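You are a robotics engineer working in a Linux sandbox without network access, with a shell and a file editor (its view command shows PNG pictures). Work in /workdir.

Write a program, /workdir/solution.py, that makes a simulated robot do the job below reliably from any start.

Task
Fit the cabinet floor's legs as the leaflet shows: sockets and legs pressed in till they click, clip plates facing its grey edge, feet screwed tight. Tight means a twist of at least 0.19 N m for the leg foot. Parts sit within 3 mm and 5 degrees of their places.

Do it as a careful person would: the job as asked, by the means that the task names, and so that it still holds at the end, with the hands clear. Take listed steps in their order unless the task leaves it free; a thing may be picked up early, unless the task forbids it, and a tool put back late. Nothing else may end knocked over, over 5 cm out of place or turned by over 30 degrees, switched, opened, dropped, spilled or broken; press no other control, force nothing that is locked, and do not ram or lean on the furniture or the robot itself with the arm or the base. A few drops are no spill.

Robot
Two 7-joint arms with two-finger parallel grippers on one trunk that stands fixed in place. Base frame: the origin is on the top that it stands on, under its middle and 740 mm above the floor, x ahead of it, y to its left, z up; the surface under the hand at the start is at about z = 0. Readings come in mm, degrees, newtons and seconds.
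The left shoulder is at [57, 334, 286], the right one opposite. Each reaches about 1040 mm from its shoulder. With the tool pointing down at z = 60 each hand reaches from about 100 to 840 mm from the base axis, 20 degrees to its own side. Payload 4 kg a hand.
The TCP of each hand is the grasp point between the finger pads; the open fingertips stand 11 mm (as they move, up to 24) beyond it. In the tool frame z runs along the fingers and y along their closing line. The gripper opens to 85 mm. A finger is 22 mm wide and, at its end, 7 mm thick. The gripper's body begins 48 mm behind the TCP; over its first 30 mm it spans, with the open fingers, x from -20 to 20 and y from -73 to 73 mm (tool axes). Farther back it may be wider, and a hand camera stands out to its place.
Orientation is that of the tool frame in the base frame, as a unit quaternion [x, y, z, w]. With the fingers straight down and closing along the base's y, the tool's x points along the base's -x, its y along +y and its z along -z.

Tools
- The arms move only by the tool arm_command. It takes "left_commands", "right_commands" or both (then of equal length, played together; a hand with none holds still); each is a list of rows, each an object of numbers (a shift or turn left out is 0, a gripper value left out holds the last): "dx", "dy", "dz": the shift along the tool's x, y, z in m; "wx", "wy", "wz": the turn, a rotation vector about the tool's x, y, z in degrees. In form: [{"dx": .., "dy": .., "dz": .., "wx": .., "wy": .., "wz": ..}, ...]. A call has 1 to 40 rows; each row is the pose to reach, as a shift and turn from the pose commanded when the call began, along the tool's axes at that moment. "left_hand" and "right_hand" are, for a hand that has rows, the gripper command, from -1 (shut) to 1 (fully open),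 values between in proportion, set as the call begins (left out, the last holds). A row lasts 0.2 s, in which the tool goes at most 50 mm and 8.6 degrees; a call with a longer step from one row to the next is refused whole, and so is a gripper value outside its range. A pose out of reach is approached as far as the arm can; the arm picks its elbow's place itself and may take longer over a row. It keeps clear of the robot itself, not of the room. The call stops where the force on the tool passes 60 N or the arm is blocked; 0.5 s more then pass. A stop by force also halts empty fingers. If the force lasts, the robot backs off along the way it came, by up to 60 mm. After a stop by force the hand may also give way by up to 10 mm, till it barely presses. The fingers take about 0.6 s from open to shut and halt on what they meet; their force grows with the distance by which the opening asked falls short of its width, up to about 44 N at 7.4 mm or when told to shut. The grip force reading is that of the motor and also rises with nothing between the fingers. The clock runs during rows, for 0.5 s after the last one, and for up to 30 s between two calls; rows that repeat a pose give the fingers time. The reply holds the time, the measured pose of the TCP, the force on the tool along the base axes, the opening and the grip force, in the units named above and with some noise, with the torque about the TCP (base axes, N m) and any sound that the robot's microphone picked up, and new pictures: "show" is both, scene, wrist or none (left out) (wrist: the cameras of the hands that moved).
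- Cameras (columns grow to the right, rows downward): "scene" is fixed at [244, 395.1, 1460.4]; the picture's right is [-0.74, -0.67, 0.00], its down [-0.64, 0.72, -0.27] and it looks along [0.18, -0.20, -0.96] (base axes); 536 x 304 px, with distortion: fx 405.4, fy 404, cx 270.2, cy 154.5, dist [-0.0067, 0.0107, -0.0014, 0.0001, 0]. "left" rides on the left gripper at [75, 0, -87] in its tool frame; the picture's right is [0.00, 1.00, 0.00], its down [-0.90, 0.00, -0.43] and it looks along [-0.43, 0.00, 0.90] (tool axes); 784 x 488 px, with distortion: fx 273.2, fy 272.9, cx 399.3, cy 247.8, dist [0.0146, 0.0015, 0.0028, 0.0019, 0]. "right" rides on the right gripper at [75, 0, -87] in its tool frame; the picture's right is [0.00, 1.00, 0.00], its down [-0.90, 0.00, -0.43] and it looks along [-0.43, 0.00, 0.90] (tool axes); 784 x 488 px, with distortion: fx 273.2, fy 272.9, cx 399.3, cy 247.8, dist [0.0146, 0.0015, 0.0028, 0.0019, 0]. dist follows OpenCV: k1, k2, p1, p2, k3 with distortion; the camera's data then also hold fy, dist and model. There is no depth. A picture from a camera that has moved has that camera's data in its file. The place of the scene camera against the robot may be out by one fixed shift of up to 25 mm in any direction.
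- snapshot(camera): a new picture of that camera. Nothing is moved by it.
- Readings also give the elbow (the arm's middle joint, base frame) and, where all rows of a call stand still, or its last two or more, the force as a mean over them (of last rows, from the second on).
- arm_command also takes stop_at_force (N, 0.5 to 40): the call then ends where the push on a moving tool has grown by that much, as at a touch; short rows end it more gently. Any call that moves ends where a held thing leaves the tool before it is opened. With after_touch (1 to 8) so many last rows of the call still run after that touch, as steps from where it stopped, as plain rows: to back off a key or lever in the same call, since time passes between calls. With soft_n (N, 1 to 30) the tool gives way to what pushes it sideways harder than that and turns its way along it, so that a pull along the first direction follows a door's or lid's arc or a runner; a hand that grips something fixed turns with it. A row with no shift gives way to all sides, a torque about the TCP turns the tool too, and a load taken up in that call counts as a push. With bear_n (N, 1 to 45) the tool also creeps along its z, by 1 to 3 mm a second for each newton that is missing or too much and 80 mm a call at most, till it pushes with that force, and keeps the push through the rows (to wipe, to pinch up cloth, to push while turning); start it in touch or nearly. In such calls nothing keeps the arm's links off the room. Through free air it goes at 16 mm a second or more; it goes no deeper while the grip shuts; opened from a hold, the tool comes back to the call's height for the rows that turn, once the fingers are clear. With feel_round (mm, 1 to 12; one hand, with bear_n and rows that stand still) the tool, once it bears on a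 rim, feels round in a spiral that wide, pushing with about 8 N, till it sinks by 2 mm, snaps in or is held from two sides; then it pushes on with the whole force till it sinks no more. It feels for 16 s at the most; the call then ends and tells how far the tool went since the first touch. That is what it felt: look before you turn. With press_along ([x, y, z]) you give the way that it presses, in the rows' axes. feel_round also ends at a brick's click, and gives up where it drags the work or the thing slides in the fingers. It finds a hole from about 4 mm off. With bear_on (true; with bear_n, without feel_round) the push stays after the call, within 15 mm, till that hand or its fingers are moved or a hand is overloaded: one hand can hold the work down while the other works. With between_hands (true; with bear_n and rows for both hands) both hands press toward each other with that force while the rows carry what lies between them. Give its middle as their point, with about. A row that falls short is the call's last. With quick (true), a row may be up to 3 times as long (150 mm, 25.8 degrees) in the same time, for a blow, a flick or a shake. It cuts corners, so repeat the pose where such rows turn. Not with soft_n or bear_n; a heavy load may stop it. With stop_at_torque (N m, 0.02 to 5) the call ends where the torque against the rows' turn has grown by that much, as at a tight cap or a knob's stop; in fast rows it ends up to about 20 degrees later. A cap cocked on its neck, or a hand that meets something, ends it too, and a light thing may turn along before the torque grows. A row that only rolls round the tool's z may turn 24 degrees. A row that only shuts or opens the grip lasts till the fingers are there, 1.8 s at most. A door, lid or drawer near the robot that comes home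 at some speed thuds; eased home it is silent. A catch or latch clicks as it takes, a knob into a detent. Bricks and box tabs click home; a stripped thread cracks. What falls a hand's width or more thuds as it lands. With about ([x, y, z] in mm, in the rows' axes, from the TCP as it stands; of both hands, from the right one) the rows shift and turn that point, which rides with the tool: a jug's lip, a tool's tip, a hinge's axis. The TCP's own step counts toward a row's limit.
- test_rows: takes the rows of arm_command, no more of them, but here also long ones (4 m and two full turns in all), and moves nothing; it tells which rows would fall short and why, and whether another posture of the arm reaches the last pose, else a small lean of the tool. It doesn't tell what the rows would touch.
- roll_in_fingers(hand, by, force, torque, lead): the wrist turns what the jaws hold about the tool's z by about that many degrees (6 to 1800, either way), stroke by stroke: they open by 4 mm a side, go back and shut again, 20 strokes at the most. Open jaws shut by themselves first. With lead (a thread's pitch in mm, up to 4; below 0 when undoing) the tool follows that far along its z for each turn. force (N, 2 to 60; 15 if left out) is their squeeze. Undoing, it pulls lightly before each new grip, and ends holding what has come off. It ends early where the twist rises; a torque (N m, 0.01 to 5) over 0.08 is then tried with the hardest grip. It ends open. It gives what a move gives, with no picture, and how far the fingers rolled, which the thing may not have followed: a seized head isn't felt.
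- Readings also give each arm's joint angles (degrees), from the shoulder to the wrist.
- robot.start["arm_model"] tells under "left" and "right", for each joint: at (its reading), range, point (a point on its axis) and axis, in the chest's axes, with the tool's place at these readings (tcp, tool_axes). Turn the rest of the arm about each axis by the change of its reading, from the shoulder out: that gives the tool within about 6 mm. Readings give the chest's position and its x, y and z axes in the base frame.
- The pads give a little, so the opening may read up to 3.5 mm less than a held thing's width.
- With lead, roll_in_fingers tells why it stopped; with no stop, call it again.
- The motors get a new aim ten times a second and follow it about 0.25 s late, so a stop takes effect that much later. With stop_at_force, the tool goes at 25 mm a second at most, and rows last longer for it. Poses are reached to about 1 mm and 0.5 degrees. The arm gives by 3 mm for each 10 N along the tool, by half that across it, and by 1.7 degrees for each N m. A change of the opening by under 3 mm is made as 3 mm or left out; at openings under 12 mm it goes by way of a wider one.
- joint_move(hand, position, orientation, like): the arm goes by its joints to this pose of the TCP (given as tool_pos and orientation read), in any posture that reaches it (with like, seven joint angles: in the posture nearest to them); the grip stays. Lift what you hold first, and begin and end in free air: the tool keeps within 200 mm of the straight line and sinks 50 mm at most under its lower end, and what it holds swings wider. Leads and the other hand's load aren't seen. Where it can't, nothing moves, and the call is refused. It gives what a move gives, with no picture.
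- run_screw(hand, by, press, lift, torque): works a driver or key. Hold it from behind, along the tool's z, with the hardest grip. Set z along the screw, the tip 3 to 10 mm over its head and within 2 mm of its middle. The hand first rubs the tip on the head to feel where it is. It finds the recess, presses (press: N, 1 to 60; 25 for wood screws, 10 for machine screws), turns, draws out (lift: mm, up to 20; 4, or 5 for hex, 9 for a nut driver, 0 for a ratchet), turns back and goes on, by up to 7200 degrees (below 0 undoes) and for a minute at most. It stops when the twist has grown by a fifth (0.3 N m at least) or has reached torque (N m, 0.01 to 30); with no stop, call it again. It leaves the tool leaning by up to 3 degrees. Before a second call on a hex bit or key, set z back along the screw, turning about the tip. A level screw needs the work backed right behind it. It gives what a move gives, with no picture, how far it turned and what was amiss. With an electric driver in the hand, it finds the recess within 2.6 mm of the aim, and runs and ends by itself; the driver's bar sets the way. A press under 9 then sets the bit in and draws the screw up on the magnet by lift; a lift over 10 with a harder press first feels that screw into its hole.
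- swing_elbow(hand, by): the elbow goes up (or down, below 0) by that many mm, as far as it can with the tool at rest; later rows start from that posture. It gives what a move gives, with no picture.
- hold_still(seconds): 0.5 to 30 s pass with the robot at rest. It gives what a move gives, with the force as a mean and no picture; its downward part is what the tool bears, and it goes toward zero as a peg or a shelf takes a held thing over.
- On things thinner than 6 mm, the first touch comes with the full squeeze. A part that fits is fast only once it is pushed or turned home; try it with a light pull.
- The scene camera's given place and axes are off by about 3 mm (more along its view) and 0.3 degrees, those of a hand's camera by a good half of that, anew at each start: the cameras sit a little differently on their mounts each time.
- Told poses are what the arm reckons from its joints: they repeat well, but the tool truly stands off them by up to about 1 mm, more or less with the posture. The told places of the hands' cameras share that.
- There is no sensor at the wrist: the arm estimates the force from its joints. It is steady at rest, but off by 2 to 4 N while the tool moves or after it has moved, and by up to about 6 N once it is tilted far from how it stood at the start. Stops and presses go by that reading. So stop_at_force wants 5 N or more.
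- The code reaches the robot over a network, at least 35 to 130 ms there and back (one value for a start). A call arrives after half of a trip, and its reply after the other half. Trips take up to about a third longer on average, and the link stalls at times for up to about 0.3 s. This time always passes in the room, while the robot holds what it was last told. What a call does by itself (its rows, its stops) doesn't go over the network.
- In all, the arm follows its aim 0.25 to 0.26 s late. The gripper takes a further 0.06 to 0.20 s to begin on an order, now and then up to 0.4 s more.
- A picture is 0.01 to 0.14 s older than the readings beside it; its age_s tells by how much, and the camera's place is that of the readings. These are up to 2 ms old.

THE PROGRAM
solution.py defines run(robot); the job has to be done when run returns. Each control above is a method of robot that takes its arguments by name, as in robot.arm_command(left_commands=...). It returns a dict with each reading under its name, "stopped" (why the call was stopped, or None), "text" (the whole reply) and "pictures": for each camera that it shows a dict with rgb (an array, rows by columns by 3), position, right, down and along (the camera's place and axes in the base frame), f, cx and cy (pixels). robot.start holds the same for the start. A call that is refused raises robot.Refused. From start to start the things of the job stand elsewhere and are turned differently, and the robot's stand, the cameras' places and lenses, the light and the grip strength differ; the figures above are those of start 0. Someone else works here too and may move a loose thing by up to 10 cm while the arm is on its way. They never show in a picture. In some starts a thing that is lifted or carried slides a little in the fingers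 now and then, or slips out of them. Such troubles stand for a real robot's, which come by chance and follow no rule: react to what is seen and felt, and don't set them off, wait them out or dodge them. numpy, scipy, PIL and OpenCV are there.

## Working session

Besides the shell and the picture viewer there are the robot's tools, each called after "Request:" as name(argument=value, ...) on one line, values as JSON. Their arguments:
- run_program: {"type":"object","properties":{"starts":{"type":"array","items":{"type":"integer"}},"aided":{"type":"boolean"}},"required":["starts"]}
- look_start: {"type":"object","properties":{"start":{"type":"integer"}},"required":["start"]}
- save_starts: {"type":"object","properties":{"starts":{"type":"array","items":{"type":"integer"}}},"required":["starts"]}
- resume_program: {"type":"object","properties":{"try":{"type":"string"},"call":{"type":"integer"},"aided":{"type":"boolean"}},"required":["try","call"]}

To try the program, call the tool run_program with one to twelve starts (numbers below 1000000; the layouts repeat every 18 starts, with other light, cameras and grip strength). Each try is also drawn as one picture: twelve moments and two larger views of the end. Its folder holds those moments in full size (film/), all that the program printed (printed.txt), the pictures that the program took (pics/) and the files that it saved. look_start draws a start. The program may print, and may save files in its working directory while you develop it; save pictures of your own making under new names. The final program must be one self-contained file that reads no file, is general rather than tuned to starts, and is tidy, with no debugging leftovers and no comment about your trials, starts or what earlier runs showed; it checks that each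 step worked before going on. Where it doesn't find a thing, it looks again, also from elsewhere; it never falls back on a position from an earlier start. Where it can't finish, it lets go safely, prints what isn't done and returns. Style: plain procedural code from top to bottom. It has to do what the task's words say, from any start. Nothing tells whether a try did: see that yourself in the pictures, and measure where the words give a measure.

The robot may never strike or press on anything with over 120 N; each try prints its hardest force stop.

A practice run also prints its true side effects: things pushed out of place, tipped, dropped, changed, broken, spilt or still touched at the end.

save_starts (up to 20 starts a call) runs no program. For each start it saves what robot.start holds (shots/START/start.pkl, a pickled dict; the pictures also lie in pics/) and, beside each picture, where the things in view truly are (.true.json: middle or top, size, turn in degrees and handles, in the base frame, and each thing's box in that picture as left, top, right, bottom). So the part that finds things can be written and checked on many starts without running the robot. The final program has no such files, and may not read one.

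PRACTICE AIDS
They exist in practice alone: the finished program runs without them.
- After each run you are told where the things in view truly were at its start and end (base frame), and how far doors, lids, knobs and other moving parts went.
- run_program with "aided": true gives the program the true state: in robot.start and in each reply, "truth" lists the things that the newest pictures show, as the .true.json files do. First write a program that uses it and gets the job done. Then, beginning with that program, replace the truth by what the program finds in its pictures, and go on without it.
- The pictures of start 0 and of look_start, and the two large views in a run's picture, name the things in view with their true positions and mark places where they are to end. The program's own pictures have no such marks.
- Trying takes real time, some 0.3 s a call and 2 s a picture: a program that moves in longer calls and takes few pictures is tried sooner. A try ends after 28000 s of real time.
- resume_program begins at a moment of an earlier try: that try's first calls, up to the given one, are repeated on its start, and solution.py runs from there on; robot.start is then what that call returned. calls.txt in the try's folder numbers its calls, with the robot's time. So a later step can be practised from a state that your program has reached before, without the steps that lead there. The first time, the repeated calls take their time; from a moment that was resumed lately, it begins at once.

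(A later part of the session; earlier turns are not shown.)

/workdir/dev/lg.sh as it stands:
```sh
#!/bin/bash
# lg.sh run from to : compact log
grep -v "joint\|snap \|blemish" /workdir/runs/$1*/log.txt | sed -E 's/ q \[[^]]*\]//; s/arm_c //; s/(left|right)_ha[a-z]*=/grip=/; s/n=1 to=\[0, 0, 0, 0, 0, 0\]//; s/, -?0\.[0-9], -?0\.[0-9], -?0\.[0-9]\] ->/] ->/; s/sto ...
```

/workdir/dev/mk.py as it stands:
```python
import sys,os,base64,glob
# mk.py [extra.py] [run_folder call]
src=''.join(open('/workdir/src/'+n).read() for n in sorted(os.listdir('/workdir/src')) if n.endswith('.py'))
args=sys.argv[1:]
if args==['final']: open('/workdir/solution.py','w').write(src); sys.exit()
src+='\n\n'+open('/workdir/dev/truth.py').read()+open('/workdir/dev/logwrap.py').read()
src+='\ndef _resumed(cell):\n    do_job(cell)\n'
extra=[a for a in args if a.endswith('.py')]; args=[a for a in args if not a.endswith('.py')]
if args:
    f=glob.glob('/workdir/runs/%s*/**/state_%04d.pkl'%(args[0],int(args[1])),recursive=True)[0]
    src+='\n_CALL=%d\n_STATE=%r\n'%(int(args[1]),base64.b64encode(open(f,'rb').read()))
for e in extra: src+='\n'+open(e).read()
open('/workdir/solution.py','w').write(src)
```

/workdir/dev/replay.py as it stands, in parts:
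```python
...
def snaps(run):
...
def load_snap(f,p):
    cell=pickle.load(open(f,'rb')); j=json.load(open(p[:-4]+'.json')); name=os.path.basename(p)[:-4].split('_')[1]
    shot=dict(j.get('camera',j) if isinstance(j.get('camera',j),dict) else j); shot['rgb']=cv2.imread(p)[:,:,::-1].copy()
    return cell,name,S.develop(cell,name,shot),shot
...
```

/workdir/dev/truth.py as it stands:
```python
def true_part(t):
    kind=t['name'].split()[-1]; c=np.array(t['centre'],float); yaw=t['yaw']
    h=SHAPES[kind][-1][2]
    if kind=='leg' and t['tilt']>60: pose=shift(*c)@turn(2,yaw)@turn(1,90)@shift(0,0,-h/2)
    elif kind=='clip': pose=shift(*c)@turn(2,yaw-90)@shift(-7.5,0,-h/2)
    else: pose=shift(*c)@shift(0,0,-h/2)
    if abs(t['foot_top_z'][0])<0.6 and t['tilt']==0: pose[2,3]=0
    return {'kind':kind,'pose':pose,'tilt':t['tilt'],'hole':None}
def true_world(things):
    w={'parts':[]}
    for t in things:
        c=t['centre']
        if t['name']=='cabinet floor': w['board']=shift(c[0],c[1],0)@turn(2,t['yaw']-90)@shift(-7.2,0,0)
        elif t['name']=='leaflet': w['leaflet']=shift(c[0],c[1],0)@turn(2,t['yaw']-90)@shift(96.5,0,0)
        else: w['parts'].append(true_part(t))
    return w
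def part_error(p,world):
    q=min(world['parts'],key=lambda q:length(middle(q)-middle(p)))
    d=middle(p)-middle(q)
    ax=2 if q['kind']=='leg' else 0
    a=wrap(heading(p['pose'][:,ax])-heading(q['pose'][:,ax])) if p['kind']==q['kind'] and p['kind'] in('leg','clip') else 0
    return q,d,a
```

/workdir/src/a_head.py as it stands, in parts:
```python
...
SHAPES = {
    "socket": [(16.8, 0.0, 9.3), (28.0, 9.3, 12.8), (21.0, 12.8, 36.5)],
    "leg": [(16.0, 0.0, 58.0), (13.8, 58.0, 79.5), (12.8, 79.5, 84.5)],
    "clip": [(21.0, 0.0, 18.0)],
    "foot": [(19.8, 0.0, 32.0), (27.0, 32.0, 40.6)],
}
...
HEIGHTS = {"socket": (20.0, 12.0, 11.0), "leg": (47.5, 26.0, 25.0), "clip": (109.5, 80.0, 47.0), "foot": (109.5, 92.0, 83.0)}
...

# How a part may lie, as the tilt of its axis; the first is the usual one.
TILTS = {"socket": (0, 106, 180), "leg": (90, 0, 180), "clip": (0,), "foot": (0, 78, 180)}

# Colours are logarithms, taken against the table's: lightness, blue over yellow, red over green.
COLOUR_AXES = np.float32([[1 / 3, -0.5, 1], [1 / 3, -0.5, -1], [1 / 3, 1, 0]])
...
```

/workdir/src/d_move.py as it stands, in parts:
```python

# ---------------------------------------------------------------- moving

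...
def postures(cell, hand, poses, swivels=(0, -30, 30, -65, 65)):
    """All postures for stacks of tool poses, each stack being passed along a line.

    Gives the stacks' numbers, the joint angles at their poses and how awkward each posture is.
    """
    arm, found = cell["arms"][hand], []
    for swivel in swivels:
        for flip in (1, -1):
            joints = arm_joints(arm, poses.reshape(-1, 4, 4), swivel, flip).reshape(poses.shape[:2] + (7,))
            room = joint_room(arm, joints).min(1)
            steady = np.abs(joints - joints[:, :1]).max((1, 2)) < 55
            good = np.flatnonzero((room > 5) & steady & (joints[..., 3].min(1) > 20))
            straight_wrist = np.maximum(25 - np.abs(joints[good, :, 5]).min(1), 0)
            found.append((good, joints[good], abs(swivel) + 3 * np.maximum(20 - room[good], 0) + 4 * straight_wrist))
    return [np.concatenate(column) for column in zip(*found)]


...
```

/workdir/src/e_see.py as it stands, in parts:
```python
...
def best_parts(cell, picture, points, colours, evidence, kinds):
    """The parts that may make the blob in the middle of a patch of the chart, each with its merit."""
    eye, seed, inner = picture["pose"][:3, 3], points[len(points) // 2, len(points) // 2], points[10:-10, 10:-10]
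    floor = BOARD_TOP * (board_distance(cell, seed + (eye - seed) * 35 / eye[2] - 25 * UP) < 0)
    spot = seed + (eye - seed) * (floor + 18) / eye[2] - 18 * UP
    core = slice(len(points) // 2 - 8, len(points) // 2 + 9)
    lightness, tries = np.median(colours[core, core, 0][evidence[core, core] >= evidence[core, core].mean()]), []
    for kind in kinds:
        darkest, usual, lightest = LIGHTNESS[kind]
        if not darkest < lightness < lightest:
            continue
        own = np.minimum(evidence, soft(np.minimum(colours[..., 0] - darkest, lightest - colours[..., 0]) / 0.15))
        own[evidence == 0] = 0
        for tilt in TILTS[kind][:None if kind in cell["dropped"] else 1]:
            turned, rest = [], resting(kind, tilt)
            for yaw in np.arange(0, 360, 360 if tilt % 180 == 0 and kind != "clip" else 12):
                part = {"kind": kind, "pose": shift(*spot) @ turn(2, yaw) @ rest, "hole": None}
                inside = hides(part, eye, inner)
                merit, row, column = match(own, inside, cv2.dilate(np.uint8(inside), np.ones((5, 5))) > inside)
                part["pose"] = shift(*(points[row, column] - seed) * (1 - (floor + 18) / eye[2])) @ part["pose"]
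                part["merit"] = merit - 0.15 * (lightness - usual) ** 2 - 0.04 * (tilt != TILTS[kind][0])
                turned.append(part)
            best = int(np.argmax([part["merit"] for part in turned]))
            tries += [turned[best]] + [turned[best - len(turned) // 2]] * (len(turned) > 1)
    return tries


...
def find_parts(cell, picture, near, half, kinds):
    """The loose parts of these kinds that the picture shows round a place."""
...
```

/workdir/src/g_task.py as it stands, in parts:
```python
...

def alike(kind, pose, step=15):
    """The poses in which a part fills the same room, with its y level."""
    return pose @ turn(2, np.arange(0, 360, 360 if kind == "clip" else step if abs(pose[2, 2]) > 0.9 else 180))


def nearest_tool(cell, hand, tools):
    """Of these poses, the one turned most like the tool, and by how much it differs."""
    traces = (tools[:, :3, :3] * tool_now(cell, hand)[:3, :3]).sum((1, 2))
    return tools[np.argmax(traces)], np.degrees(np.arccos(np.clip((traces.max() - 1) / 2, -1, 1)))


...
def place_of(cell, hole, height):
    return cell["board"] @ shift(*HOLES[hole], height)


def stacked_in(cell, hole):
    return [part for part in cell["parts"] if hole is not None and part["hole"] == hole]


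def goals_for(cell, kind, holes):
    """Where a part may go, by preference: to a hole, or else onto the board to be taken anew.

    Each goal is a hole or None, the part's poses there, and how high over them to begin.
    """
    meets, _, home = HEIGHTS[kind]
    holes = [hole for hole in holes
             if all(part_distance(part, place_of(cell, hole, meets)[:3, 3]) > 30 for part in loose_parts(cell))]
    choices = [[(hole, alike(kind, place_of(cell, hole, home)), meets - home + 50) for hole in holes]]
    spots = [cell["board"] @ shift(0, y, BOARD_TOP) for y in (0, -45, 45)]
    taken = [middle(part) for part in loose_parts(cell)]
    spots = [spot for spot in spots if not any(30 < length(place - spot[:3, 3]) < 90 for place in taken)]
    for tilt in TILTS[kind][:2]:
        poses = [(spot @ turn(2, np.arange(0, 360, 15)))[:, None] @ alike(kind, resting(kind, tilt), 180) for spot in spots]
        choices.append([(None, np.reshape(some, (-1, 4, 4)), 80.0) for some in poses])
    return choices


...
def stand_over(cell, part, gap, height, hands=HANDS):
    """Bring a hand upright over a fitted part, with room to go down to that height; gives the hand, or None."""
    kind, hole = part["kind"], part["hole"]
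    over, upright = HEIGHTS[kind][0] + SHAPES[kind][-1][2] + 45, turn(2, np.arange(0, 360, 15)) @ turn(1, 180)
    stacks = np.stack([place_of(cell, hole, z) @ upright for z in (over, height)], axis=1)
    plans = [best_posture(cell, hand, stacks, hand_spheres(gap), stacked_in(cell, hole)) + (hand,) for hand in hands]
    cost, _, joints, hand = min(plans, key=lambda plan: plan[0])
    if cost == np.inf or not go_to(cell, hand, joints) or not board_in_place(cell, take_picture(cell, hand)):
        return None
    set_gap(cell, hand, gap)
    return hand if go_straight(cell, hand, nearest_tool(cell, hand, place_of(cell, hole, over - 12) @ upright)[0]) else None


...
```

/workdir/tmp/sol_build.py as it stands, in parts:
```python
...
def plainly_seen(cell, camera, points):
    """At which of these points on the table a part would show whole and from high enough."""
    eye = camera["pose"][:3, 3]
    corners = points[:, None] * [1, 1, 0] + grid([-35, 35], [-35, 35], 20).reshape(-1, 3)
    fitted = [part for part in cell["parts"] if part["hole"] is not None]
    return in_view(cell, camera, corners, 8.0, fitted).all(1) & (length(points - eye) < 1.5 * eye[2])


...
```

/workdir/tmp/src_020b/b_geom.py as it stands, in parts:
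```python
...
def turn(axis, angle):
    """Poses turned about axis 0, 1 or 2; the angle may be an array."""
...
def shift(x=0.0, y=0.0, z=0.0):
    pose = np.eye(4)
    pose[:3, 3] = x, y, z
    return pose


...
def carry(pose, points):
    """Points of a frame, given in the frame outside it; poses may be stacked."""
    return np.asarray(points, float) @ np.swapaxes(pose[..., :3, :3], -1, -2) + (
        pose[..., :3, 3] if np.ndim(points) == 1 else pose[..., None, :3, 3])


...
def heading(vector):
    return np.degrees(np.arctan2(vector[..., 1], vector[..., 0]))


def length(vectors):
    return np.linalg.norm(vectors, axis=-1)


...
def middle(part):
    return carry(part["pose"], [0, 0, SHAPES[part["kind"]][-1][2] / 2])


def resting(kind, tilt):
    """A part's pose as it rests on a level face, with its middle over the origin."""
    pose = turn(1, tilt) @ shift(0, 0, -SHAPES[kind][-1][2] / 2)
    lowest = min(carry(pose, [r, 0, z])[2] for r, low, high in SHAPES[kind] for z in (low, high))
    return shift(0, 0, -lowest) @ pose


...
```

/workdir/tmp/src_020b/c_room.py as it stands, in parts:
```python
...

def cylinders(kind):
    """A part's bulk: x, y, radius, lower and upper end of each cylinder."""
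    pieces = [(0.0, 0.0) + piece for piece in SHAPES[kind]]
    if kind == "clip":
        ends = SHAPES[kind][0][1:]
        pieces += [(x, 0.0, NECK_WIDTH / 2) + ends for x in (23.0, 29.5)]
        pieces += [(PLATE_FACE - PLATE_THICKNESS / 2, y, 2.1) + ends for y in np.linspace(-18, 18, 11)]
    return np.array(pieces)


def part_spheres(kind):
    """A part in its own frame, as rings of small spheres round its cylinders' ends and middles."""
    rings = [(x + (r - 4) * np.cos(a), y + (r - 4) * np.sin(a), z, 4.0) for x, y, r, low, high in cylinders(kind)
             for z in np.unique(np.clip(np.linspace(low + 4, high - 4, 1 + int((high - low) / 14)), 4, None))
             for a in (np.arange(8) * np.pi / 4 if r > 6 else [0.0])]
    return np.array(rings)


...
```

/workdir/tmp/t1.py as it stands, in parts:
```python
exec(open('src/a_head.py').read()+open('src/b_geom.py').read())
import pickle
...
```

View /workdir/tmp/m.png

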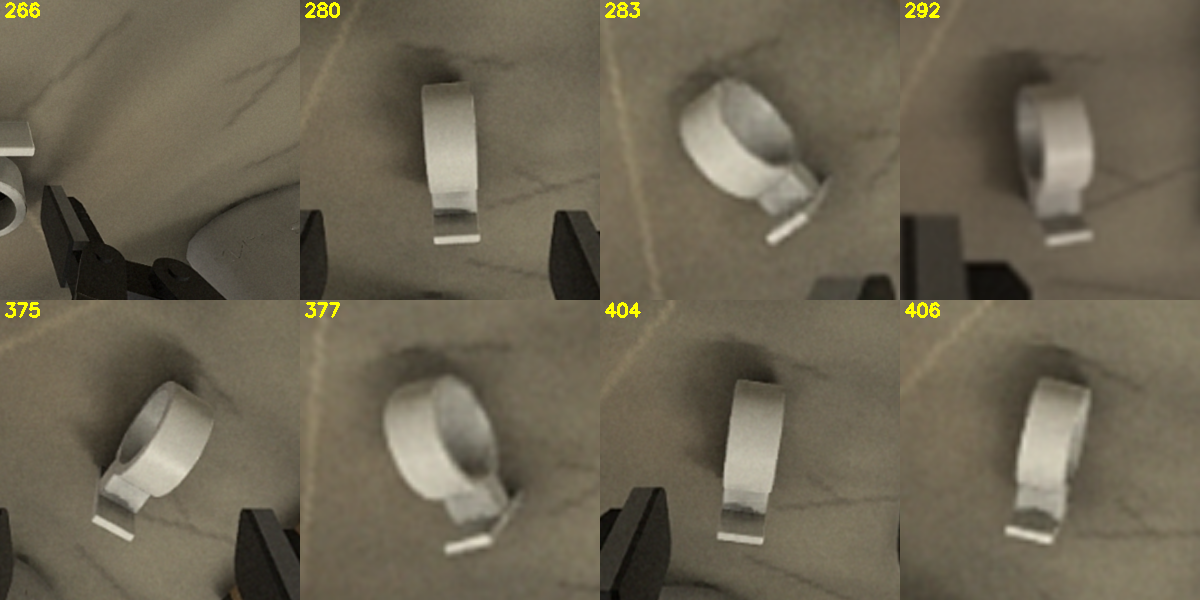

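```bash
cd /workdir && python3 - <<'EOF'
def sub(path,old,new):
    s=open(path).read()
    assert s.count(old)==1,(path,old,s.count(old))
    open(path,'w').write(s.replace(old,new))
def cut(path,a,b,new):
    s=open(path).read()
    i=s.index(a); j=s.index(b,i)
    open(path,'w').write(s[:i]+new+s[j:]); return s[i:j]
A='src/a_head.py'; B='src/b_geom.py'; C='src/c_room.py'; D='src/d_move.py'; E='src/e_see.py'; G='src/g_task.py'
cut(A,'# How a part may lie','# Colours','''# How a part may lie, as the tilt of its axis and its spin about it; the first way is the usual one.
RESTS = {"socket": [(0, 0), (106, 0), (180, 0)], "leg": [(90, 0), (0, 0), (180, 0)],
         "clip": [(0, 0), (90, 88.5), (90, 0)], "foot": [(0, 0), (78, 0), (180, 0)]}

''')
cyl=cut(C,'def cylinders','def part_spheres','')
cut(B,'def resting','# ------',cyl+'''def resting(kind, tilt, spin):
    """A part's pose as it rests on a level face, with its middle over the origin."""
    pose = turn(1, tilt) @ turn(2, spin) @ shift(0, 0, -SHAPES[kind][-1][2] / 2)
    lowest = min(carry(pose, [x, y, z])[2] - r * length(pose[2, :2]) for x, y, r, *ends in cylinders(kind) for z in ends)
    return shift(0, 0, -lowest) @ pose


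''')
sub(E,'''        for tilt in TILTS[kind][:None if kind in cell["dropped"] else 1]:
            turned, rest = [], resting(kind, tilt)
''','''        for tilt, spin in RESTS[kind][:None if kind in cell["dropped"] else 1]:
            turned, rest = [], resting(kind, tilt, spin)
''')
sub(E,'(tilt != TILTS[kind][0])','(tilt != RESTS[kind][0][0])')
cut(G,'def alike','def nearest_tool','''def alike(kind, pose, step=15):
    """The poses in which a part fills the same room, with its y level; a clip is the same either face up."""
    upright = abs(pose[2, 2]) > 0.9
    if kind == "clip":
        return np.array([pose] + [pose @ shift(0, 0, SHAPES[kind][0][2]) @ turn(0, 180)] * (not upright))
    return pose @ turn(2, np.arange(0, 360, step if upright else 180))


''')
sub(G,'''    for tilt in TILTS[kind][:2]:
        poses = [(spot @ turn(2, np.arange(0, 360, 15)))[:, None] @ alike(kind, resting(kind, tilt), 180) for spot in spots]
''','''    for rest in RESTS[kind][:2]:
        poses = [(spot @ turn(2, np.arange(0, 360, 15)))[:, None] @ alike(kind, resting(kind, *rest), 180) for spot in spots]
''')
sub(D,'''            good = np.flatnonzero((room > 5) & steady & (joints[..., 3].min(1) > 20))
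            straight_wrist = np.maximum(25 - np.abs(joints[good, :, 5]).min(1), 0)
            found.append((good, joints[good], abs(swivel) + 3 * np.maximum(20 - room[good], 0) + 4 * straight_wrist))
''','''            good = np.flatnonzero((room > 5) & steady & (joints[..., 3].min(1) > 12))
            straight = np.maximum(25 - np.abs(joints[good][..., [3, 5]]).min(1), 0) @ [12, 4]
            found.append((good, joints[good], abs(swivel) + 3 * np.maximum(20 - room[good], 0) + straight))
''')
sub(G,'''    kind, hole = part["kind"], part["hole"]
    over, upright = HEIGHTS[kind][0] + SHAPES[kind][-1][2] + 45, turn(2, np.arange(0, 360, 15)) @ turn(1, 180)
''','''    hole, upright = part["hole"], turn(2, np.arange(0, 360, 15)) @ turn(1, 180)
    over = max(fitted["pose"][2, 3] + SHAPES[fitted["kind"]][-1][2] for fitted in stacked_in(cell, hole)) + 55
''')
sub(G,'place_of(cell, hole, over - 12)','place_of(cell, hole, over - 8)')
EOF
cat > tmp/r8.py <<'EOF'
exec(open('/workdir/dev/replay.py').read())
c=np.array([196,316,21.]); ims=[]
for n,f,p,(step,nxt) in snaps('021_start12'):
    if n<275 or n>460: continue
    cell,hand,pic,shot=load_snap(f,p)
    if not plainly_seen(cell,pic,c[None])[0]: continue
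    t=time.time(); found=find_parts(cell,pic,c,120,['clip','foot'])
    print(n,'range %.0f'%length(c-pic['pose'][:3,3]),'%.1fs'%(time.time()-t),[(q['kind'],middle(q).round(1).tolist(),round(q['pose'][2,2],2),round(q['pose'][2,0],2),round(heading(q['pose'][:,0])),round(q['merit'],2)) for q in found])
EOF
python3 tmp/r8.py | sed 's/np.float64//g'; grep -h "refit check_hold" runs/021*/log.txt | awk 'NR%2==0' | sed -E 's/.*check_hold //; s/\[[^]]*\]//; s/ m[0-9.]+//' | cut -c1-130
```

```text
288 range 522 0.8s [('clip', [203.3, 315.4, 21.0], (0.0), (-0.03), -177, np.float32(1.39))]
304 range 493 0.8s [('clip', [203.6, 316.7, 21.0], (0.0), (-0.03), -177, np.float32(1.36))]
375 range 196 0.8s [('clip', [202.9, 316.4, 21.0], (0.0), (-0.03), -178, np.float32(1.32))]
377 range 472 0.7s [('clip', [203.5, 317.0, 21.0], (0.0), (-0.03), -177, np.float32(1.43))]
406 range 434 1.4s [('clip', [197.5, 316.8, 21.0], (0.0), (-0.03), -180, np.float32(1.4))]
409 range 423 0.7s [('clip', [202.1, 317.0, 21.0], (0.0), (-0.03), -177, np.float32(1.64))]
416 range 429 0.7s [('clip', [204.9, 316.1, 21.0], (0.0), (-0.03), -177, np.float32(1.35))]
440 range 501 0.7s [('clip', [203.7, 317.0, 21.0], (0.0), (-0.03), -175, np.float32(1.58))]
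449 range 440 1.4s [('clip', [204.0, 316.1, 21.0], (0.0), (-0.03), -177, np.float32(1.45))]
451 range 428 0.8s [('clip', [204.3, 316.6, 21.0], (0.0), (-0.03), -179, np.float32(1.46))]
socket err[0.0, -0.1, 0.2],0 moved [0.1, -0.2, 0.2] turned [-0.1, 0.0, -0.0] share 0.82
socket err[0.1, -0.2, 0.3],0 moved [-0.1, 0.1, 0.5] turned [0.5, 0.0, 0.0] share 0.66
socket err[0.6, 0.0, -0.9],0 moved [-0.3, 0.3, -0.6] turned [0.7, 0.7, 0.0] share 0.86
socket err[0.2, -0.1, -0.7],0 moved [0.1, 0.1, 1.2] turned [0.1, -0.2, 0.0] share 0.88
leg err[1.3, 1.5, 0.9],-143 moved [0.3, 0.9, 0.7] turned [0.4, -0.4, 0.0] share 0.81
leg err[0.6, 0.6, 2.2],100 moved [0.2, -0.3, -0.1] turned [-0.5, -0.1, 0.0] share 0.70
leg tilt89>120 err[-0.0, -0.1, -0.7],-55 moved [-0.2, -0.0, -0.4] turned [1.0, 0.6, 0.0] share 0.74
leg err[0.9, -1.0, 0.9],137 moved [0.5, -1.0, 0.1] turned [-0.8, -0.8, -0.0] share 0.82
leg tilt91>75 err[0.8, 1.2, -0.3],52 moved [-0.2, -0.6, 0.7] turned [-0.7, 0.2, 0.0] share 0.74
leg err[-0.4, 0.3, 2.1],117 moved [0.1, -1.2, 1.4] turned [-1.7, -1.0, 0.0] share 0.76
clip yaw90.5 err[-0.3, -0.3, -0.8],-1 moved [-0.2, -0.6, -0.7] turned [-0.7, 0.3, 0.5] share 0.92
clip yaw-14.9 err[0.3, -0.3, -0.5],0 moved [-0.1, 0.0, -0.2] turned [-0.4, -0.5, -0.2] share 0.92
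clip yaw90.3 err[0.2, -0.7, -0.7],0 moved [-0.2, -0.3, 0.1] turned [-0.9, -0.0, 0.4] share 0.87
foot err[-0.5, -0.5, -1.1],0 moved [0.0, 0.2, 0.3] turned [-1.3, 1.3, 0.0] share 0.64
foot err[-0.3, -0.1, -1.3],0 moved [-0.1, -0.1, -0.1] turned [-1.0, -3.8, 0.0] share 0.65
foot err[0.3, -0.4, -0.9],0 moved [0.0, -0.3, 0.0] turned [1.6, -0.9, -0.0] share 0.70
foot err[0.1, 0.4, -1.2],0 moved [-0.5, 0.2, -0.3] turned [0.0, -1.7, -0.0] share 0.76
socket err[-0.3, -0.0, 0.5],0 moved [0.9, 0.6, 1.0] turned [0.3, -0.3, -0.0] share 0.80
socket err[-0.4, -0.1, 0.8],0 moved [0.4, 0.0, 0.6] turned [-0.0, -0.3, -0.0] share 0.74
socket err[-0.0, 0.3, -0.6],0 moved [0.0, 0.0, -0.5] turned [0.1, -0.3, 0.0] share 0.78
socket err[0.5, 0.0, 0.3],0 moved [0.1, 0.2, 0.4] turned [0.1, -0.3, -0.0] share 0.74
leg err[0.8, 0.8, 0.4],-149 moved [-0.4, -0.1, 0.8] turned [1.6, -2.8, -0.0] share 0.81
leg err[-1.2, 1.7, 0.8],-61 moved [-0.1, 0.4, 0.4] turned [1.4, 0.8, 0.0] share 0.79
leg err[-1.1, 0.7, 0.6],135 moved [0.1, 0.1, 0.0] turned [-0.6, -0.5, -0.0] share 0.79
leg err[-1.9, 1.0, 0.1],-26 moved [-0.4, 0.4, 0.3] turned [0.3, 0.6, -0.0] share 0.75
clip yaw179.2 err[0.5, -0.1, 0.3],0 moved [0.8, -0.1, 0.2] turned [-0.0, -0.0, -0.5] share 0.85
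```

```bash
cd /workdir && ls runs/021_start12/state_02[67]* runs/021_start0/state_045*; sed -n '267,271p' runs/021_start12/calls.txt | cut -c1-150; python3 dev/mk.py 021_start12 269
```

```text
runs/021_start0/state_0453.pkl
runs/021_start12/state_0268.pkl
runs/021_start12/state_0269.pkl
267 530.8 s arm_command
268 531.9 s arm_command
269 536.1 s joint_move
270 539.3 s joint_move
271 539.4 s snapshot
```

Request:
resume_program(try="021_start12", call=269, aided=true)

```text
start 12: the program ran to its end; ended at 1411 s after 230 calls; force stops 0; side effects: none; picture: runs/022_start12/film.png
truly, at the start (base frame, mm): toe kick clip middle [234.0, 370.0, 9.0], turned 29.0 degrees; toe kick clip middle [430.0, 393.0, 9.0], turned -129.0 degrees; leg socket middle [450.0, 300.0, 18.0], turned 32.0 degrees; cabinet leg middle [225.0, -265.0, 16.0], turned -73.0 degrees; leg foot middle [55.0, -120.0, 21.0], turned -31.0 degrees; cabinet leg middle [395.0, -191.0, 16.0], turned 176.0 degrees; leg foot middle [95.0, -225.0, 21.0], turned 156.0 degrees; leg socket middle [38.0, 134.0, 18.0], turned 149.0 degrees; cabinet leg middle [227.0, -424.0, 16.0], turned -138.0 degrees; leg foot middle [437.0, -352.0, 21.0], turned 155.0 degrees; cabinet leg middle [338.0, -270.0, 16.0], turned -67.0 degrees; leg foot middle [-29.0, -220.0, 21.0], turned 32.0 degrees; leaflet middle [581.0, -15.0, 133.0], turned -90.0 degrees; cabinet floor middle [257.0, 50.0, 10.0], turned -90.0 degrees
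truly, at the end (base frame, mm): toe kick clip middle [198.0, 188.0, 56.0], turned -93.0 degrees; toe kick clip middle [183.0, -82.0, 57.0], turned -93.0 degrees; leg socket middle [336.0, 180.0, 29.0], turned 119.0 degrees; cabinet leg middle [206.0, 187.0, 67.0], turned -49.0 degrees; leg foot middle [191.0, -82.0, 104.0], turned -5.0 degrees; leg socket middle [191.0, -82.0, 29.0], turned -29.0 degrees; cabinet leg middle [320.0, -89.0, 67.0], turned -162.0 degrees; leg foot middle [206.0, 187.0, 104.0], turned 78.0 degrees; leg socket middle [206.0, 187.0, 29.0], turned 130.0 degrees; leg foot middle [320.0, -89.0, 104.0], turned -133.0 degrees; leg socket middle [320.0, -89.0, 29.0], turned 88.0 degrees; cabinet leg middle [336.0, 180.0, 67.0], turned -63.0 degrees; leg foot middle [336.0, 180.0, 104.0], turned 91.0 degrees
done: sockets, legs, clips and feet are fitted
```

```bash
cd /workdir; dev/lg.sh 022 1 2000 180 | grep -v "#   seen\|check_hold" | head -150
```

```text
   # board [261.6, 49.4] 179.86 err[-2.6, -0.6],-0.1 share 0.73 True
   # board [261.3, 50.7] 179.69 err[-2.9, 0.7],-0.3 share 0.76 True
## pick_up left clip[436.0, 388.4, 9.0] yaw141.2 m1.52 err[0.2, 0.1, 0.0],0 lean 0 width 42
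279 t594 l grip=0.36  -> [436.2, 388.1, 111.8] F [-1.3, -0.5, -0.5] gap 58.0  
281 t596 l n=1 to=[0.8, 0.4, 15.0] -> [435.1, 389.1, 95.9] F [-1.1, -0.9, -0.1] gap 58.0  
282 t599 l stop_at_=10 n=14 to=[0.0, 0.0, 70.0] -> [435.8, 389.2, 26.9] F [-1.3, 0.0, -0.3] gap 58.0  
   # refit pick_up clip[435.6, 389.1, 9.0] yaw141.1 m1.59 err[-0.2, 0.8, 0.0],0 moved [0.1, 0.0, 0.0] turned [0.0, 0.0, 0.1] share 0.89
284 t601 l grip=-1.0  -> [435.8, 389.2, 26.9] F [-1.3, -0.3, -0.2] gap 42.0  
285 t602 l n=3 to=[0.0, 0.0, -75.0] -> [435.5, 389.2, 102.0] F [-0.9, 0.2, -0.7] gap 42.0  
## -> pick_up OK
## put_down left clip [0, 1]
   # held now clip[195.4, -83.6, 168.6] yaw-179.9 m1.59 err[-0.1, 0.4, -0.4],0
   # board [263.5, 49.9] -179.79 err[-0.7, -0.1],0.2 share 0.71 True
291 t620 l stop_at_=10 n=9 to=[-3.3, -1.5, 43.0] -> [198.9, -85.1, 143.0] F [0.3, -1.4, -0.2] gap 42.0  
292 t625 l stop_at_=8 n=40 to=[-1.1, 0.0, 80.1] -> [199.0, -85.7, 105.5] F [-0.1, -1.6, -1.5] gap 42.0  ['TOUCH']
293 t630 l stop_at_=26 n=22 to=[-0.4, 0.1, 42.6] -> [198.8, -85.8, 73.9] F [-2.8, 4.6, 20.3] gap 42.0  
   # insert True lower face 47.0
294 t631 l grip=0.36  -> [198.9, -85.7, 73.8] F [-0.9, -1.0, -0.5] gap 57.6  
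295 t632 l n=4 to=[1.1, -0.2, -100.9] -> [198.6, -85.9, 164.8] F [-0.5, -0.5, -1.4] gap 57.6  
## -> put_down OK
## press_home clip hole 1
   # board [263.2, 50.4] -179.79 err[-1.0, 0.4],0.2 share 0.69 True
298 t635 l grip=-0.15  -> [198.8, -85.9, 164.8] F [-0.3, -1.1, -0.7] gap 35.5  
299 t636 l n=1 to=[0.3, 0.4, 8.0] -> [198.4, -84.6, 155.9] F [0.4, -1.4, -0.8] gap 35.5  
300 t642 l stop_at_=8 n=26 to=[0.0, 0.0, 77.7] -> [198.6, -84.6, 87.9] F [-0.1, 0.2, 0.3] gap 35.5  ['TOUCH']
   # top True proud -0.3
301 t643 l n=4 to=[-0.0, -0.0, 6.0] -> [198.5, -85.1, 87.5] F [-1.1, 3.1, 12.1] gap 36.4  
302 t645 l n=4 to=[-0.0, -0.0, 6.0] -> [198.2, -86.6, 87.4] F [-3.2, 3.3, 23.0] gap 36.8  
303 t647 l n=3 to=[-0.0, -0.0, 6.0] -> [198.6, -85.2, 85.6] F [-3.9, 7.5, 33.9] gap 41.2  
304 t648 l n=4 to=[0.3, -0.4, -100.7] -> [198.1, -85.1, 140.2] F [0.3, 0.2, -0.7] gap 35.5  ['the held thing left the tool; the commanded pose is now the measured one']
305 t649 l n=2 to=[-0.7, 0.2, -30.4] -> [199.0, -85.1, 170.6] F [0.2, -0.5, -0.7] gap 35.5  
## -> press_home OK
## face_front hole 1
   # board [264.1, 51.1] -179.76 err[-0.1, 1.1],0.2 share 0.68 True
   # refit face_front clip[199.4, -84.1, 56.0] yaw-179.3 err[0.9, 0.9, -1.0],1 moved [-0.3, 0.1, 0.0] turned [0.0, 0.0, 0.5] share 0.87
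   # refit face_front clip[199.3, -84.2, 56.1] yaw-179.5 err[0.8, 0.8, -0.9],1 moved [-0.3, -0.0, 0.1] turned [0.0, 0.0, 15.3] share 0.86
   # refit face_front clip[199.3, -84.0, 56.1] yaw-178.9 err[0.8, 1.0, -0.9],1 moved [-0.3, 0.2, 0.1] turned [0.0, 0.0, -14.2] share 0.90
## -> face_front OK
## pick_up left clip[201.6, 318.7, 36.1] tilt90>-88 m1.29 err[5.4, 10.2, 15.1],180 lean 30 width 42
310 t660 l grip=0.36  -> [212.0, 382.5, 112.9] F [-0.3, 0.5, -3.4] gap 57.6  
## -> pick_up FAILED
## pick_up left clip[204.4, 316.0, 21.0] tilt90>93 m1.26 err[8.1, 7.5, -0.0],91 lean 30 width 57
313 t666 l grip=0.71  -> [193.3, 375.2, 98.4] F [-1.0, -0.2, -3.2] gap 72.8  
315 t667 l n=1 to=[-7.6, 0.4, 12.9] -> [193.3, 367.7, 85.4] F [-0.2, -0.1, -2.3] gap 72.8  
316 t671 l stop_at_=10 n=14 to=[-35.0, 1.1, 60.6] -> [195.1, 332.9, 24.7] F [-0.7, 1.5, -3.4] gap 72.8  
   # refit pick_up clip[204.1, 315.7, 20.9] tilt90>92 m1.48 err[7.9, 7.2, -0.1],90 moved [0.7, -0.3, -0.1] turned [0.0, 0.0, 0.2] share 0.84
318 t672 l grip=-1.0  -> [195.1, 333.0, 24.8] F [-0.7, 1.5, -3.1] gap 56.9  
319 t674 l n=3 to=[64.9, -2.0, -37.5] -> [195.2, 333.3, 100.3] F [-0.4, -0.4, -3.6] gap 56.9  
## -> pick_up OK
## put_down left clip [0]
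   # held now clip[198.7, 186.0, 168.4] yaw-179.8 m1.48 err[0.2, 1.0, -0.6],0
   # board [264.2, 49.9] -180.00 err[-0.0, -0.1],0.0 share 0.68 True
325 t687 l stop_at_=10 n=9 to=[22.7, -0.3, 36.7] -> [191.6, 180.7, 142.9] F [-0.2, -0.3, -0.4] gap 56.9  
326 t692 l stop_at_=8 n=40 to=[39.7, 0.0, 70.0] -> [191.7, 181.3, 102.8] F [0.4, -0.6, -1.7] gap 56.9  ['TOUCH']
327 t697 l stop_at_=26 n=21 to=[19.9, -0.0, 35.1] -> [191.5, 181.0, 73.4] F [-0.7, -1.1, 1.6] gap 56.9  ['TOUCH']
   # insert True lower face 47.0
328 t698 l grip=0.71  -> [191.5, 181.2, 73.4] F [0.0, -1.2, 0.9] gap 72.8  
329 t699 l n=4 to=[-45.0, 0.2, -78.0] -> [191.4, 181.4, 163.3] F [0.5, -0.9, 0.3] gap 72.8  
## -> put_down OK
## press_home clip hole 0
   # board [263.3, 49.8] 179.77 err[-0.9, -0.2],-0.2 share 0.72 True
335 t714 r grip=-0.15  -> [199.2, 184.6, 164.5] F [0.3, -0.7, 1.4] gap 36.0  
336 t715 r n=1 to=[-0.3, -0.2, 7.9] -> [198.2, 185.2, 156.2] F [-0.6, -1.1, 1.9] gap 36.0  
337 t721 r stop_at_=8 n=27 to=[0.0, 0.0, 78.0] -> [198.9, 185.0, 88.1] F [0.7, -0.2, 2.1] gap 36.0  ['TOUCH']
   # top True proud -0.1
338 t722 r n=3 to=[0.0, 0.0, 6.0] -> [198.9, 185.2, 87.9] F [-0.1, -2.8, 11.4] gap 36.4  
339 t724 r n=4 to=[0.0, 0.0, 6.0] -> [199.2, 186.4, 87.7] F [-0.9, -5.8, 22.5] gap 36.4  
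340 t725 r n=3 to=[0.0, 0.0, 6.0] -> [199.2, 186.8, 88.0] F [-1.5, -8.4, 33.2] gap 34.8  
341 t726 r n=4 to=[0.3, -2.0, -102.9] -> [199.0, 186.5, 141.5] F [-0.6, -0.2, 1.2] gap 36.4  ['the held thing left the tool; the commanded pose is now the measured one']
342 t727 r n=2 to=[0.2, -0.3, -31.5] -> [199.3, 186.9, 173.3] F [0.0, 0.3, 0.9] gap 36.4  
## -> press_home OK
## face_front hole 0
   # board [262.7, 49.3] 179.81 err[-1.5, -0.7],-0.2 share 0.71 True
   # refit face_front clip[198.0, 185.0, 56.9] yaw-180.0 err[-0.5, 0.0, 0.9],0 moved [-0.2, 0.5, 0.9] turned [0.0, 0.0, 0.2] share 0.80
   # refit face_front clip[198.0, 185.0, 56.9] yaw179.8 err[-0.5, 0.0, 0.9],-0 moved [-0.1, 0.5, 0.9] turned [0.0, 0.0, 15.0] share 0.81
   # refit face_front clip[198.0, 185.1, 56.9] yaw-179.9 err[-0.5, 0.1, 0.9],0 moved [-0.2, 0.6, 0.9] turned [0.0, 0.0, -14.7] share 0.83
## -> face_front OK
## pick_up right foot[437.6, -351.7, 20.3] m1.68 err[0.6, 0.3, 0.0],0 lean 0 width 53
347 t738 r grip=0.62  -> [437.3, -351.8, 129.4] F [0.1, -0.7, 1.0] gap 69.6  
349 t739 r n=1 to=[-0.4, 0.5, 15.0] -> [437.1, -351.3, 114.3] F [0.0, -0.1, 1.7] gap 69.6  
350 t742 r stop_at_=10 n=14 to=[-0.0, 0.0, 70.0] -> [437.2, -351.6, 44.4] F [1.6, -0.4, 0.3] gap 69.6  
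   # refit pick_up foot[437.0, -351.5, 19.7] m1.22 err[-0.0, 0.5, -0.6],0 moved [0.0, 0.2, -0.6] turned [0.0, 0.0, 0.0] share 0.74
352 t744 r grip=-1.0  -> [437.3, -351.6, 44.9] F [1.6, -0.3, 0.5] gap 53.5  
353 t745 r n=3 to=[-0.0, 0.0, -75.0] -> [437.1, -351.5, 119.9] F [1.4, -0.7, 0.9] gap 53.5  
## -> pick_up OK
## put_down right foot [0, 1, 2, 3]
   # held now foot[327.1, -86.1, 179.6] m1.22 err[-0.9, -0.1, -1.4],0
   # board [263.0, 50.5] 179.71 err[-1.2, 0.5],-0.3 share 0.70 True
356 t750 r stop_at_=10 n=9 to=[-0.2, -0.9, 42.9] -> [326.8, -84.9, 161.9] F [0.7, -0.6, 1.8] gap 53.5  
357 t754 r stop_at_=8 n=18 to=[-0.7, 0.0, 35.4] -> [327.8, -84.6, 137.1] F [1.7, 0.1, 1.1] gap 53.5  ['TOUCH']
   # insert True lower face 91.6
358 t755 r grip=0.62  -> [327.8, -84.6, 137.0] F [1.4, 0.5, 0.7] gap 69.1  
359 t757 r n=3 to=[1.5, 0.0, -89.9] -> [326.4, -85.1, 226.6] F [-0.7, -1.2, -0.3] gap 69.1  
## -> put_down OK
## screw_home foot hole 3
   # board [263.2, 49.5] 179.62 err[-1.0, -0.5],-0.4 share 0.69 True
362 t759 r grip=0.62  -> [327.5, -84.3, 187.3] F [0.1, -0.4, 1.2] gap 69.1  
363 t759 r n=1 to=[-0.4, 1.0, 8.0] -> [327.0, -85.9, 180.0] F [1.2, -1.1, 1.5] gap 69.1  
364 t762 r stop_at_=10 n=9 to=[-0.0, 0.0, 43.4] -> [327.0, -86.3, 136.0] F [-0.1, -1.1, 0.7] gap 69.1  
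365 t763 r grip=0.06  -> [326.8, -85.8, 136.5] F [0.2, -0.5, 1.1] gap 53.5  
366 t828 roll_ r by=1300 force=20 torque=0.35 lead=3.0 -> [327.4, -85.1, 129.5] F [1.3, 0.7, 1.1] gap 66.0  ['fingers rolled: 930.0', 'strokes: 6']
367 t854 roll_ r by=1300 force=20 torque=0.35 lead=3.0 -> [325.2, -84.6, 129.3] F [0.9, -1.1, 0.2] gap 66.5  ['fingers rolled: 143.0', 'strokes: 3', 'stopped: the twist at the wris
368 t855 r grip=0.62  -> [325.2, -84.6, 129.3] F [0.8, -1.2, 0.1] gap 69.6  
369 t856 r n=2 to=[0.1, 0.4, -40.0] -> [325.1, -84.7, 168.9] F [0.1, -1.5, -0.2] gap 69.6  
370 t858 r grip=-1.0  -> [324.7, -84.6, 169.3] F [0.7, -0.5, 0.1] gap 0.0  
371 t860 r stop_at_=8 n=11 to=[-0.1, -0.3, 31.5] -> [325.7, -85.0, 148.3] F [1.1, -1.1, 1.8] gap 0.0  ['TOUCH']
   # top True proud 0.5
372 t861 r n=2 to=[0.1, 0.4, -50.0] -> [324.8, -85.4, 198.1] F [1.5, -1.3, 0.1] gap 0.0  
## -> screw_home OK
## pick_up left foot[54.0, -118.6, 20.3] m1.43 err[-1.0, 1.4, 0.0],0 lean 0 width 53
377 t878 l grip=0.62  -> [54.4, -118.4, 129.1] F [-0.1, -0.9, -1.1] gap 68.8  
379 t879 l n=1 to=[2.3, -0.8, 15.0] -> [54.9, -120.4, 114.1] F [-0.2, -0.2, -0.5] gap 68.8  
380 t882 l stop_at_=10 n=14 to=[0.0, 0.0, 70.0] -> [54.7, -121.0, 44.0] F [0.1, -0.2, -0.9] gap 68.8  
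   # refit pick_up foot[55.0, -120.3, 19.2] m1.35 err[0.0, -0.3, -1.1],0 moved [0.2, 0.5, -1.1] turned [0.0, 0.0, 0.0] share 0.69
382 t884 l grip=-1.0  -> [54.7, -121.0, 44.5] F [-0.2, -0.1, -0.5] gap 53.2  
383 t885 l n=3 to=[-0.0, 0.0, -75.0] -> [54.8, -120.6, 120.4] F [0.3, -0.5, -1.6] gap 53.2  
## -> pick_up OK
## put_down left foot [0, 1, 2]
   # held now foot[198.2, -84.3, 180.0] m1.35 err[0.2, -0.3, -1.0],0
   # board [263.4, 50.1] 179.22 err[0.2, 0.2],0.2 share 0.73 True
386 t889 l stop_at_=10 n=9 to=[-2.3, 0.7, 43.0, -0.0, 1.2, 0.4] -> [196.1, -83.9, 162.1] F [-0.3, -1.2, -1.5] gap 53.2  
387 t893 l stop_at_=8 n=18 to=[-0.8, -0.0, 35.5] -> [195.4, -84.4, 136.9] F [0.5, -1.0, -0.4] gap 53.2  ['TOUCH']
   # insert True lower face 91.3
388 t894 l grip=0.62  -> [195.4, -84.4, 136.8] F [0.5, -1.2, -1.2] gap 69.6  
389 t895 l n=3 to=[1.9, -0.0, -89.9] -> [196.3, -83.4, 227.2] F [0.1, -0.6, -1.2] gap 69.6  
## -> put_down OK
## screw_home foot hole 1
   # board [263.1, 49.3] 179.04 err[-0.1, -0.6],0.0 share 0.72 True
395 t911 r grip=0.62  -> [196.4, -84.2, 187.6] F [0.3, -1.1, 1.4] gap 69.1  
396 t912 r n=1 to=[-0.3, 0.9, 8.0] -> [195.7, -84.9, 179.5] F [0.5, 0.2, 0.6] gap 69.1  
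397 t914 r stop_at_=10 n=9 to=[-0.0, -0.0, 42.9] -> [195.6, -84.1, 136.5] F [1.4, -1.1, 1.6] gap 69.1  
398 t916 r grip=0.06  -> [195.5, -84.2, 136.5] F [1.8, -1.8, 1.9] gap 53.5  
399 t976 roll_ r by=1300 force=20 torque=0.35 lead=3.0 -> [195.1, -84.6, 131.8] F [0.2, -1.8, 0.9] gap 65.5  ['fingers rolled: 790.0', 'strokes: 5']
400 t1016 roll_ r by=1300 force=20 torque=0.35 lead=3.0 -> [194.3, -83.9, 130.4] F [0.2, -1.3, -0.3] gap 66.0  ['fingers rolled: 269.0', 'strokes: 4', 'stopped: the twist at the wr
401 t1018 r grip=0.62  -> [194.3, -83.9, 130.4] F [0.3, -1.3, -0.3] gap 69.1  
402 t1018 r n=2 to=[0.1, -0.4, -40.0] -> [195.0, -83.9, 170.6] F [0.8, -1.3, 0.2] gap 69.1  
403 t1020 r grip=-1.0  -> [194.9, -83.7, 170.3] F [0.6, -1.1, 0.5] gap 0.0  
404 t1022 r stop_at_=8 n=11 to=[-0.1, 0.3, 32.5] -> [194.5, -83.4, 148.3] F [-0.8, -1.4, 1.1] gap 0.0  ['TOUCH']
   # top True proud 0.5
405 t1023 r n=2 to=[0.1, -0.5, -50.0] -> [194.3, -83.6, 198.8] F [0.6, -1.6, -0.2] gap 0.0  
## -> screw_home OK
## pick_up left foot[-31.2, -219.6, 20.3] m1.63 err[-2.2, 0.4, 0.0],0 lean 0 width 53
412 t1042 l grip=0.62  -> [-31.7, -219.7, 130.2] F [-0.6, -1.1, -1.6] gap 69.6  
## -> pick_up FAILED
   # board [263.4, 49.7] 178.07 err[-0.8, 1.0],0.1 share 0.80 True
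## pick_up left foot[-30.6, -222.1, 20.3] m1.42 err[-1.6, -2.1, 0.0],0 lean 0 width 53
423 t1076 l grip=0.62  -> [-31.0, -222.2, 129.6] F [-0.7, -0.7, -0.3] gap 69.6  
## -> pick_up FAILED
   # board [263.4, 49.7] 178.07 share 0.00 False
## pick_up left foot[-30.0, -220.9, 20.3] m1.61 err[-1.0, -0.9, 0.0],0 lean 0 width 53
```

```bash
cd /workdir; ls; ls runs | tail; wc -l src/*.py; cat dev/mk.py
```

```text
dev
pics
runs
shots
solution.py
src
start0
tmp
014_start1
015_start1
016_start1
017_start1
018_start1
019_start1
020_start1
021_start0
021_start12
022_start12
   56 src/a_head.py
  122 src/b_geom.py
  117 src/c_room.py
  198 src/d_move.py
  355 src/e_see.py
  152 src/f_look.py
  454 src/g_task.py
 1454 total
import sys,os,base64,glob
# mk.py [extra.py] [run_folder call]
src=''.join(open('/workdir/src/'+n).read() for n in sorted(os.listdir('/workdir/src')) if n.endswith('.py'))
args=sys.argv[1:]
if args==['final']: open('/workdir/solution.py','w').write(src); sys.exit()
src+='\n\n'+open('/workdir/dev/truth.py').read()+open('/workdir/dev/logwrap.py').read()
src+='\ndef _resumed(cell):\n    do_job(cell)\n'
extra=[a for a in args if a.endswith('.py')]; args=[a for a in args if not a.endswith('.py')]
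if args:
    f=glob.glob('/workdir/runs/%s*/**/state_%04d.pkl'%(args[0],int(args[1])),recursive=True)[0]
    src+='\n_CALL=%d\n_STATE=%r\n'%(int(args[1]),base64.b64encode(open(f,'rb').read()))
for e in extra: src+='\n'+open(e).read()
open('/workdir/solution.py','w').write(src)
```

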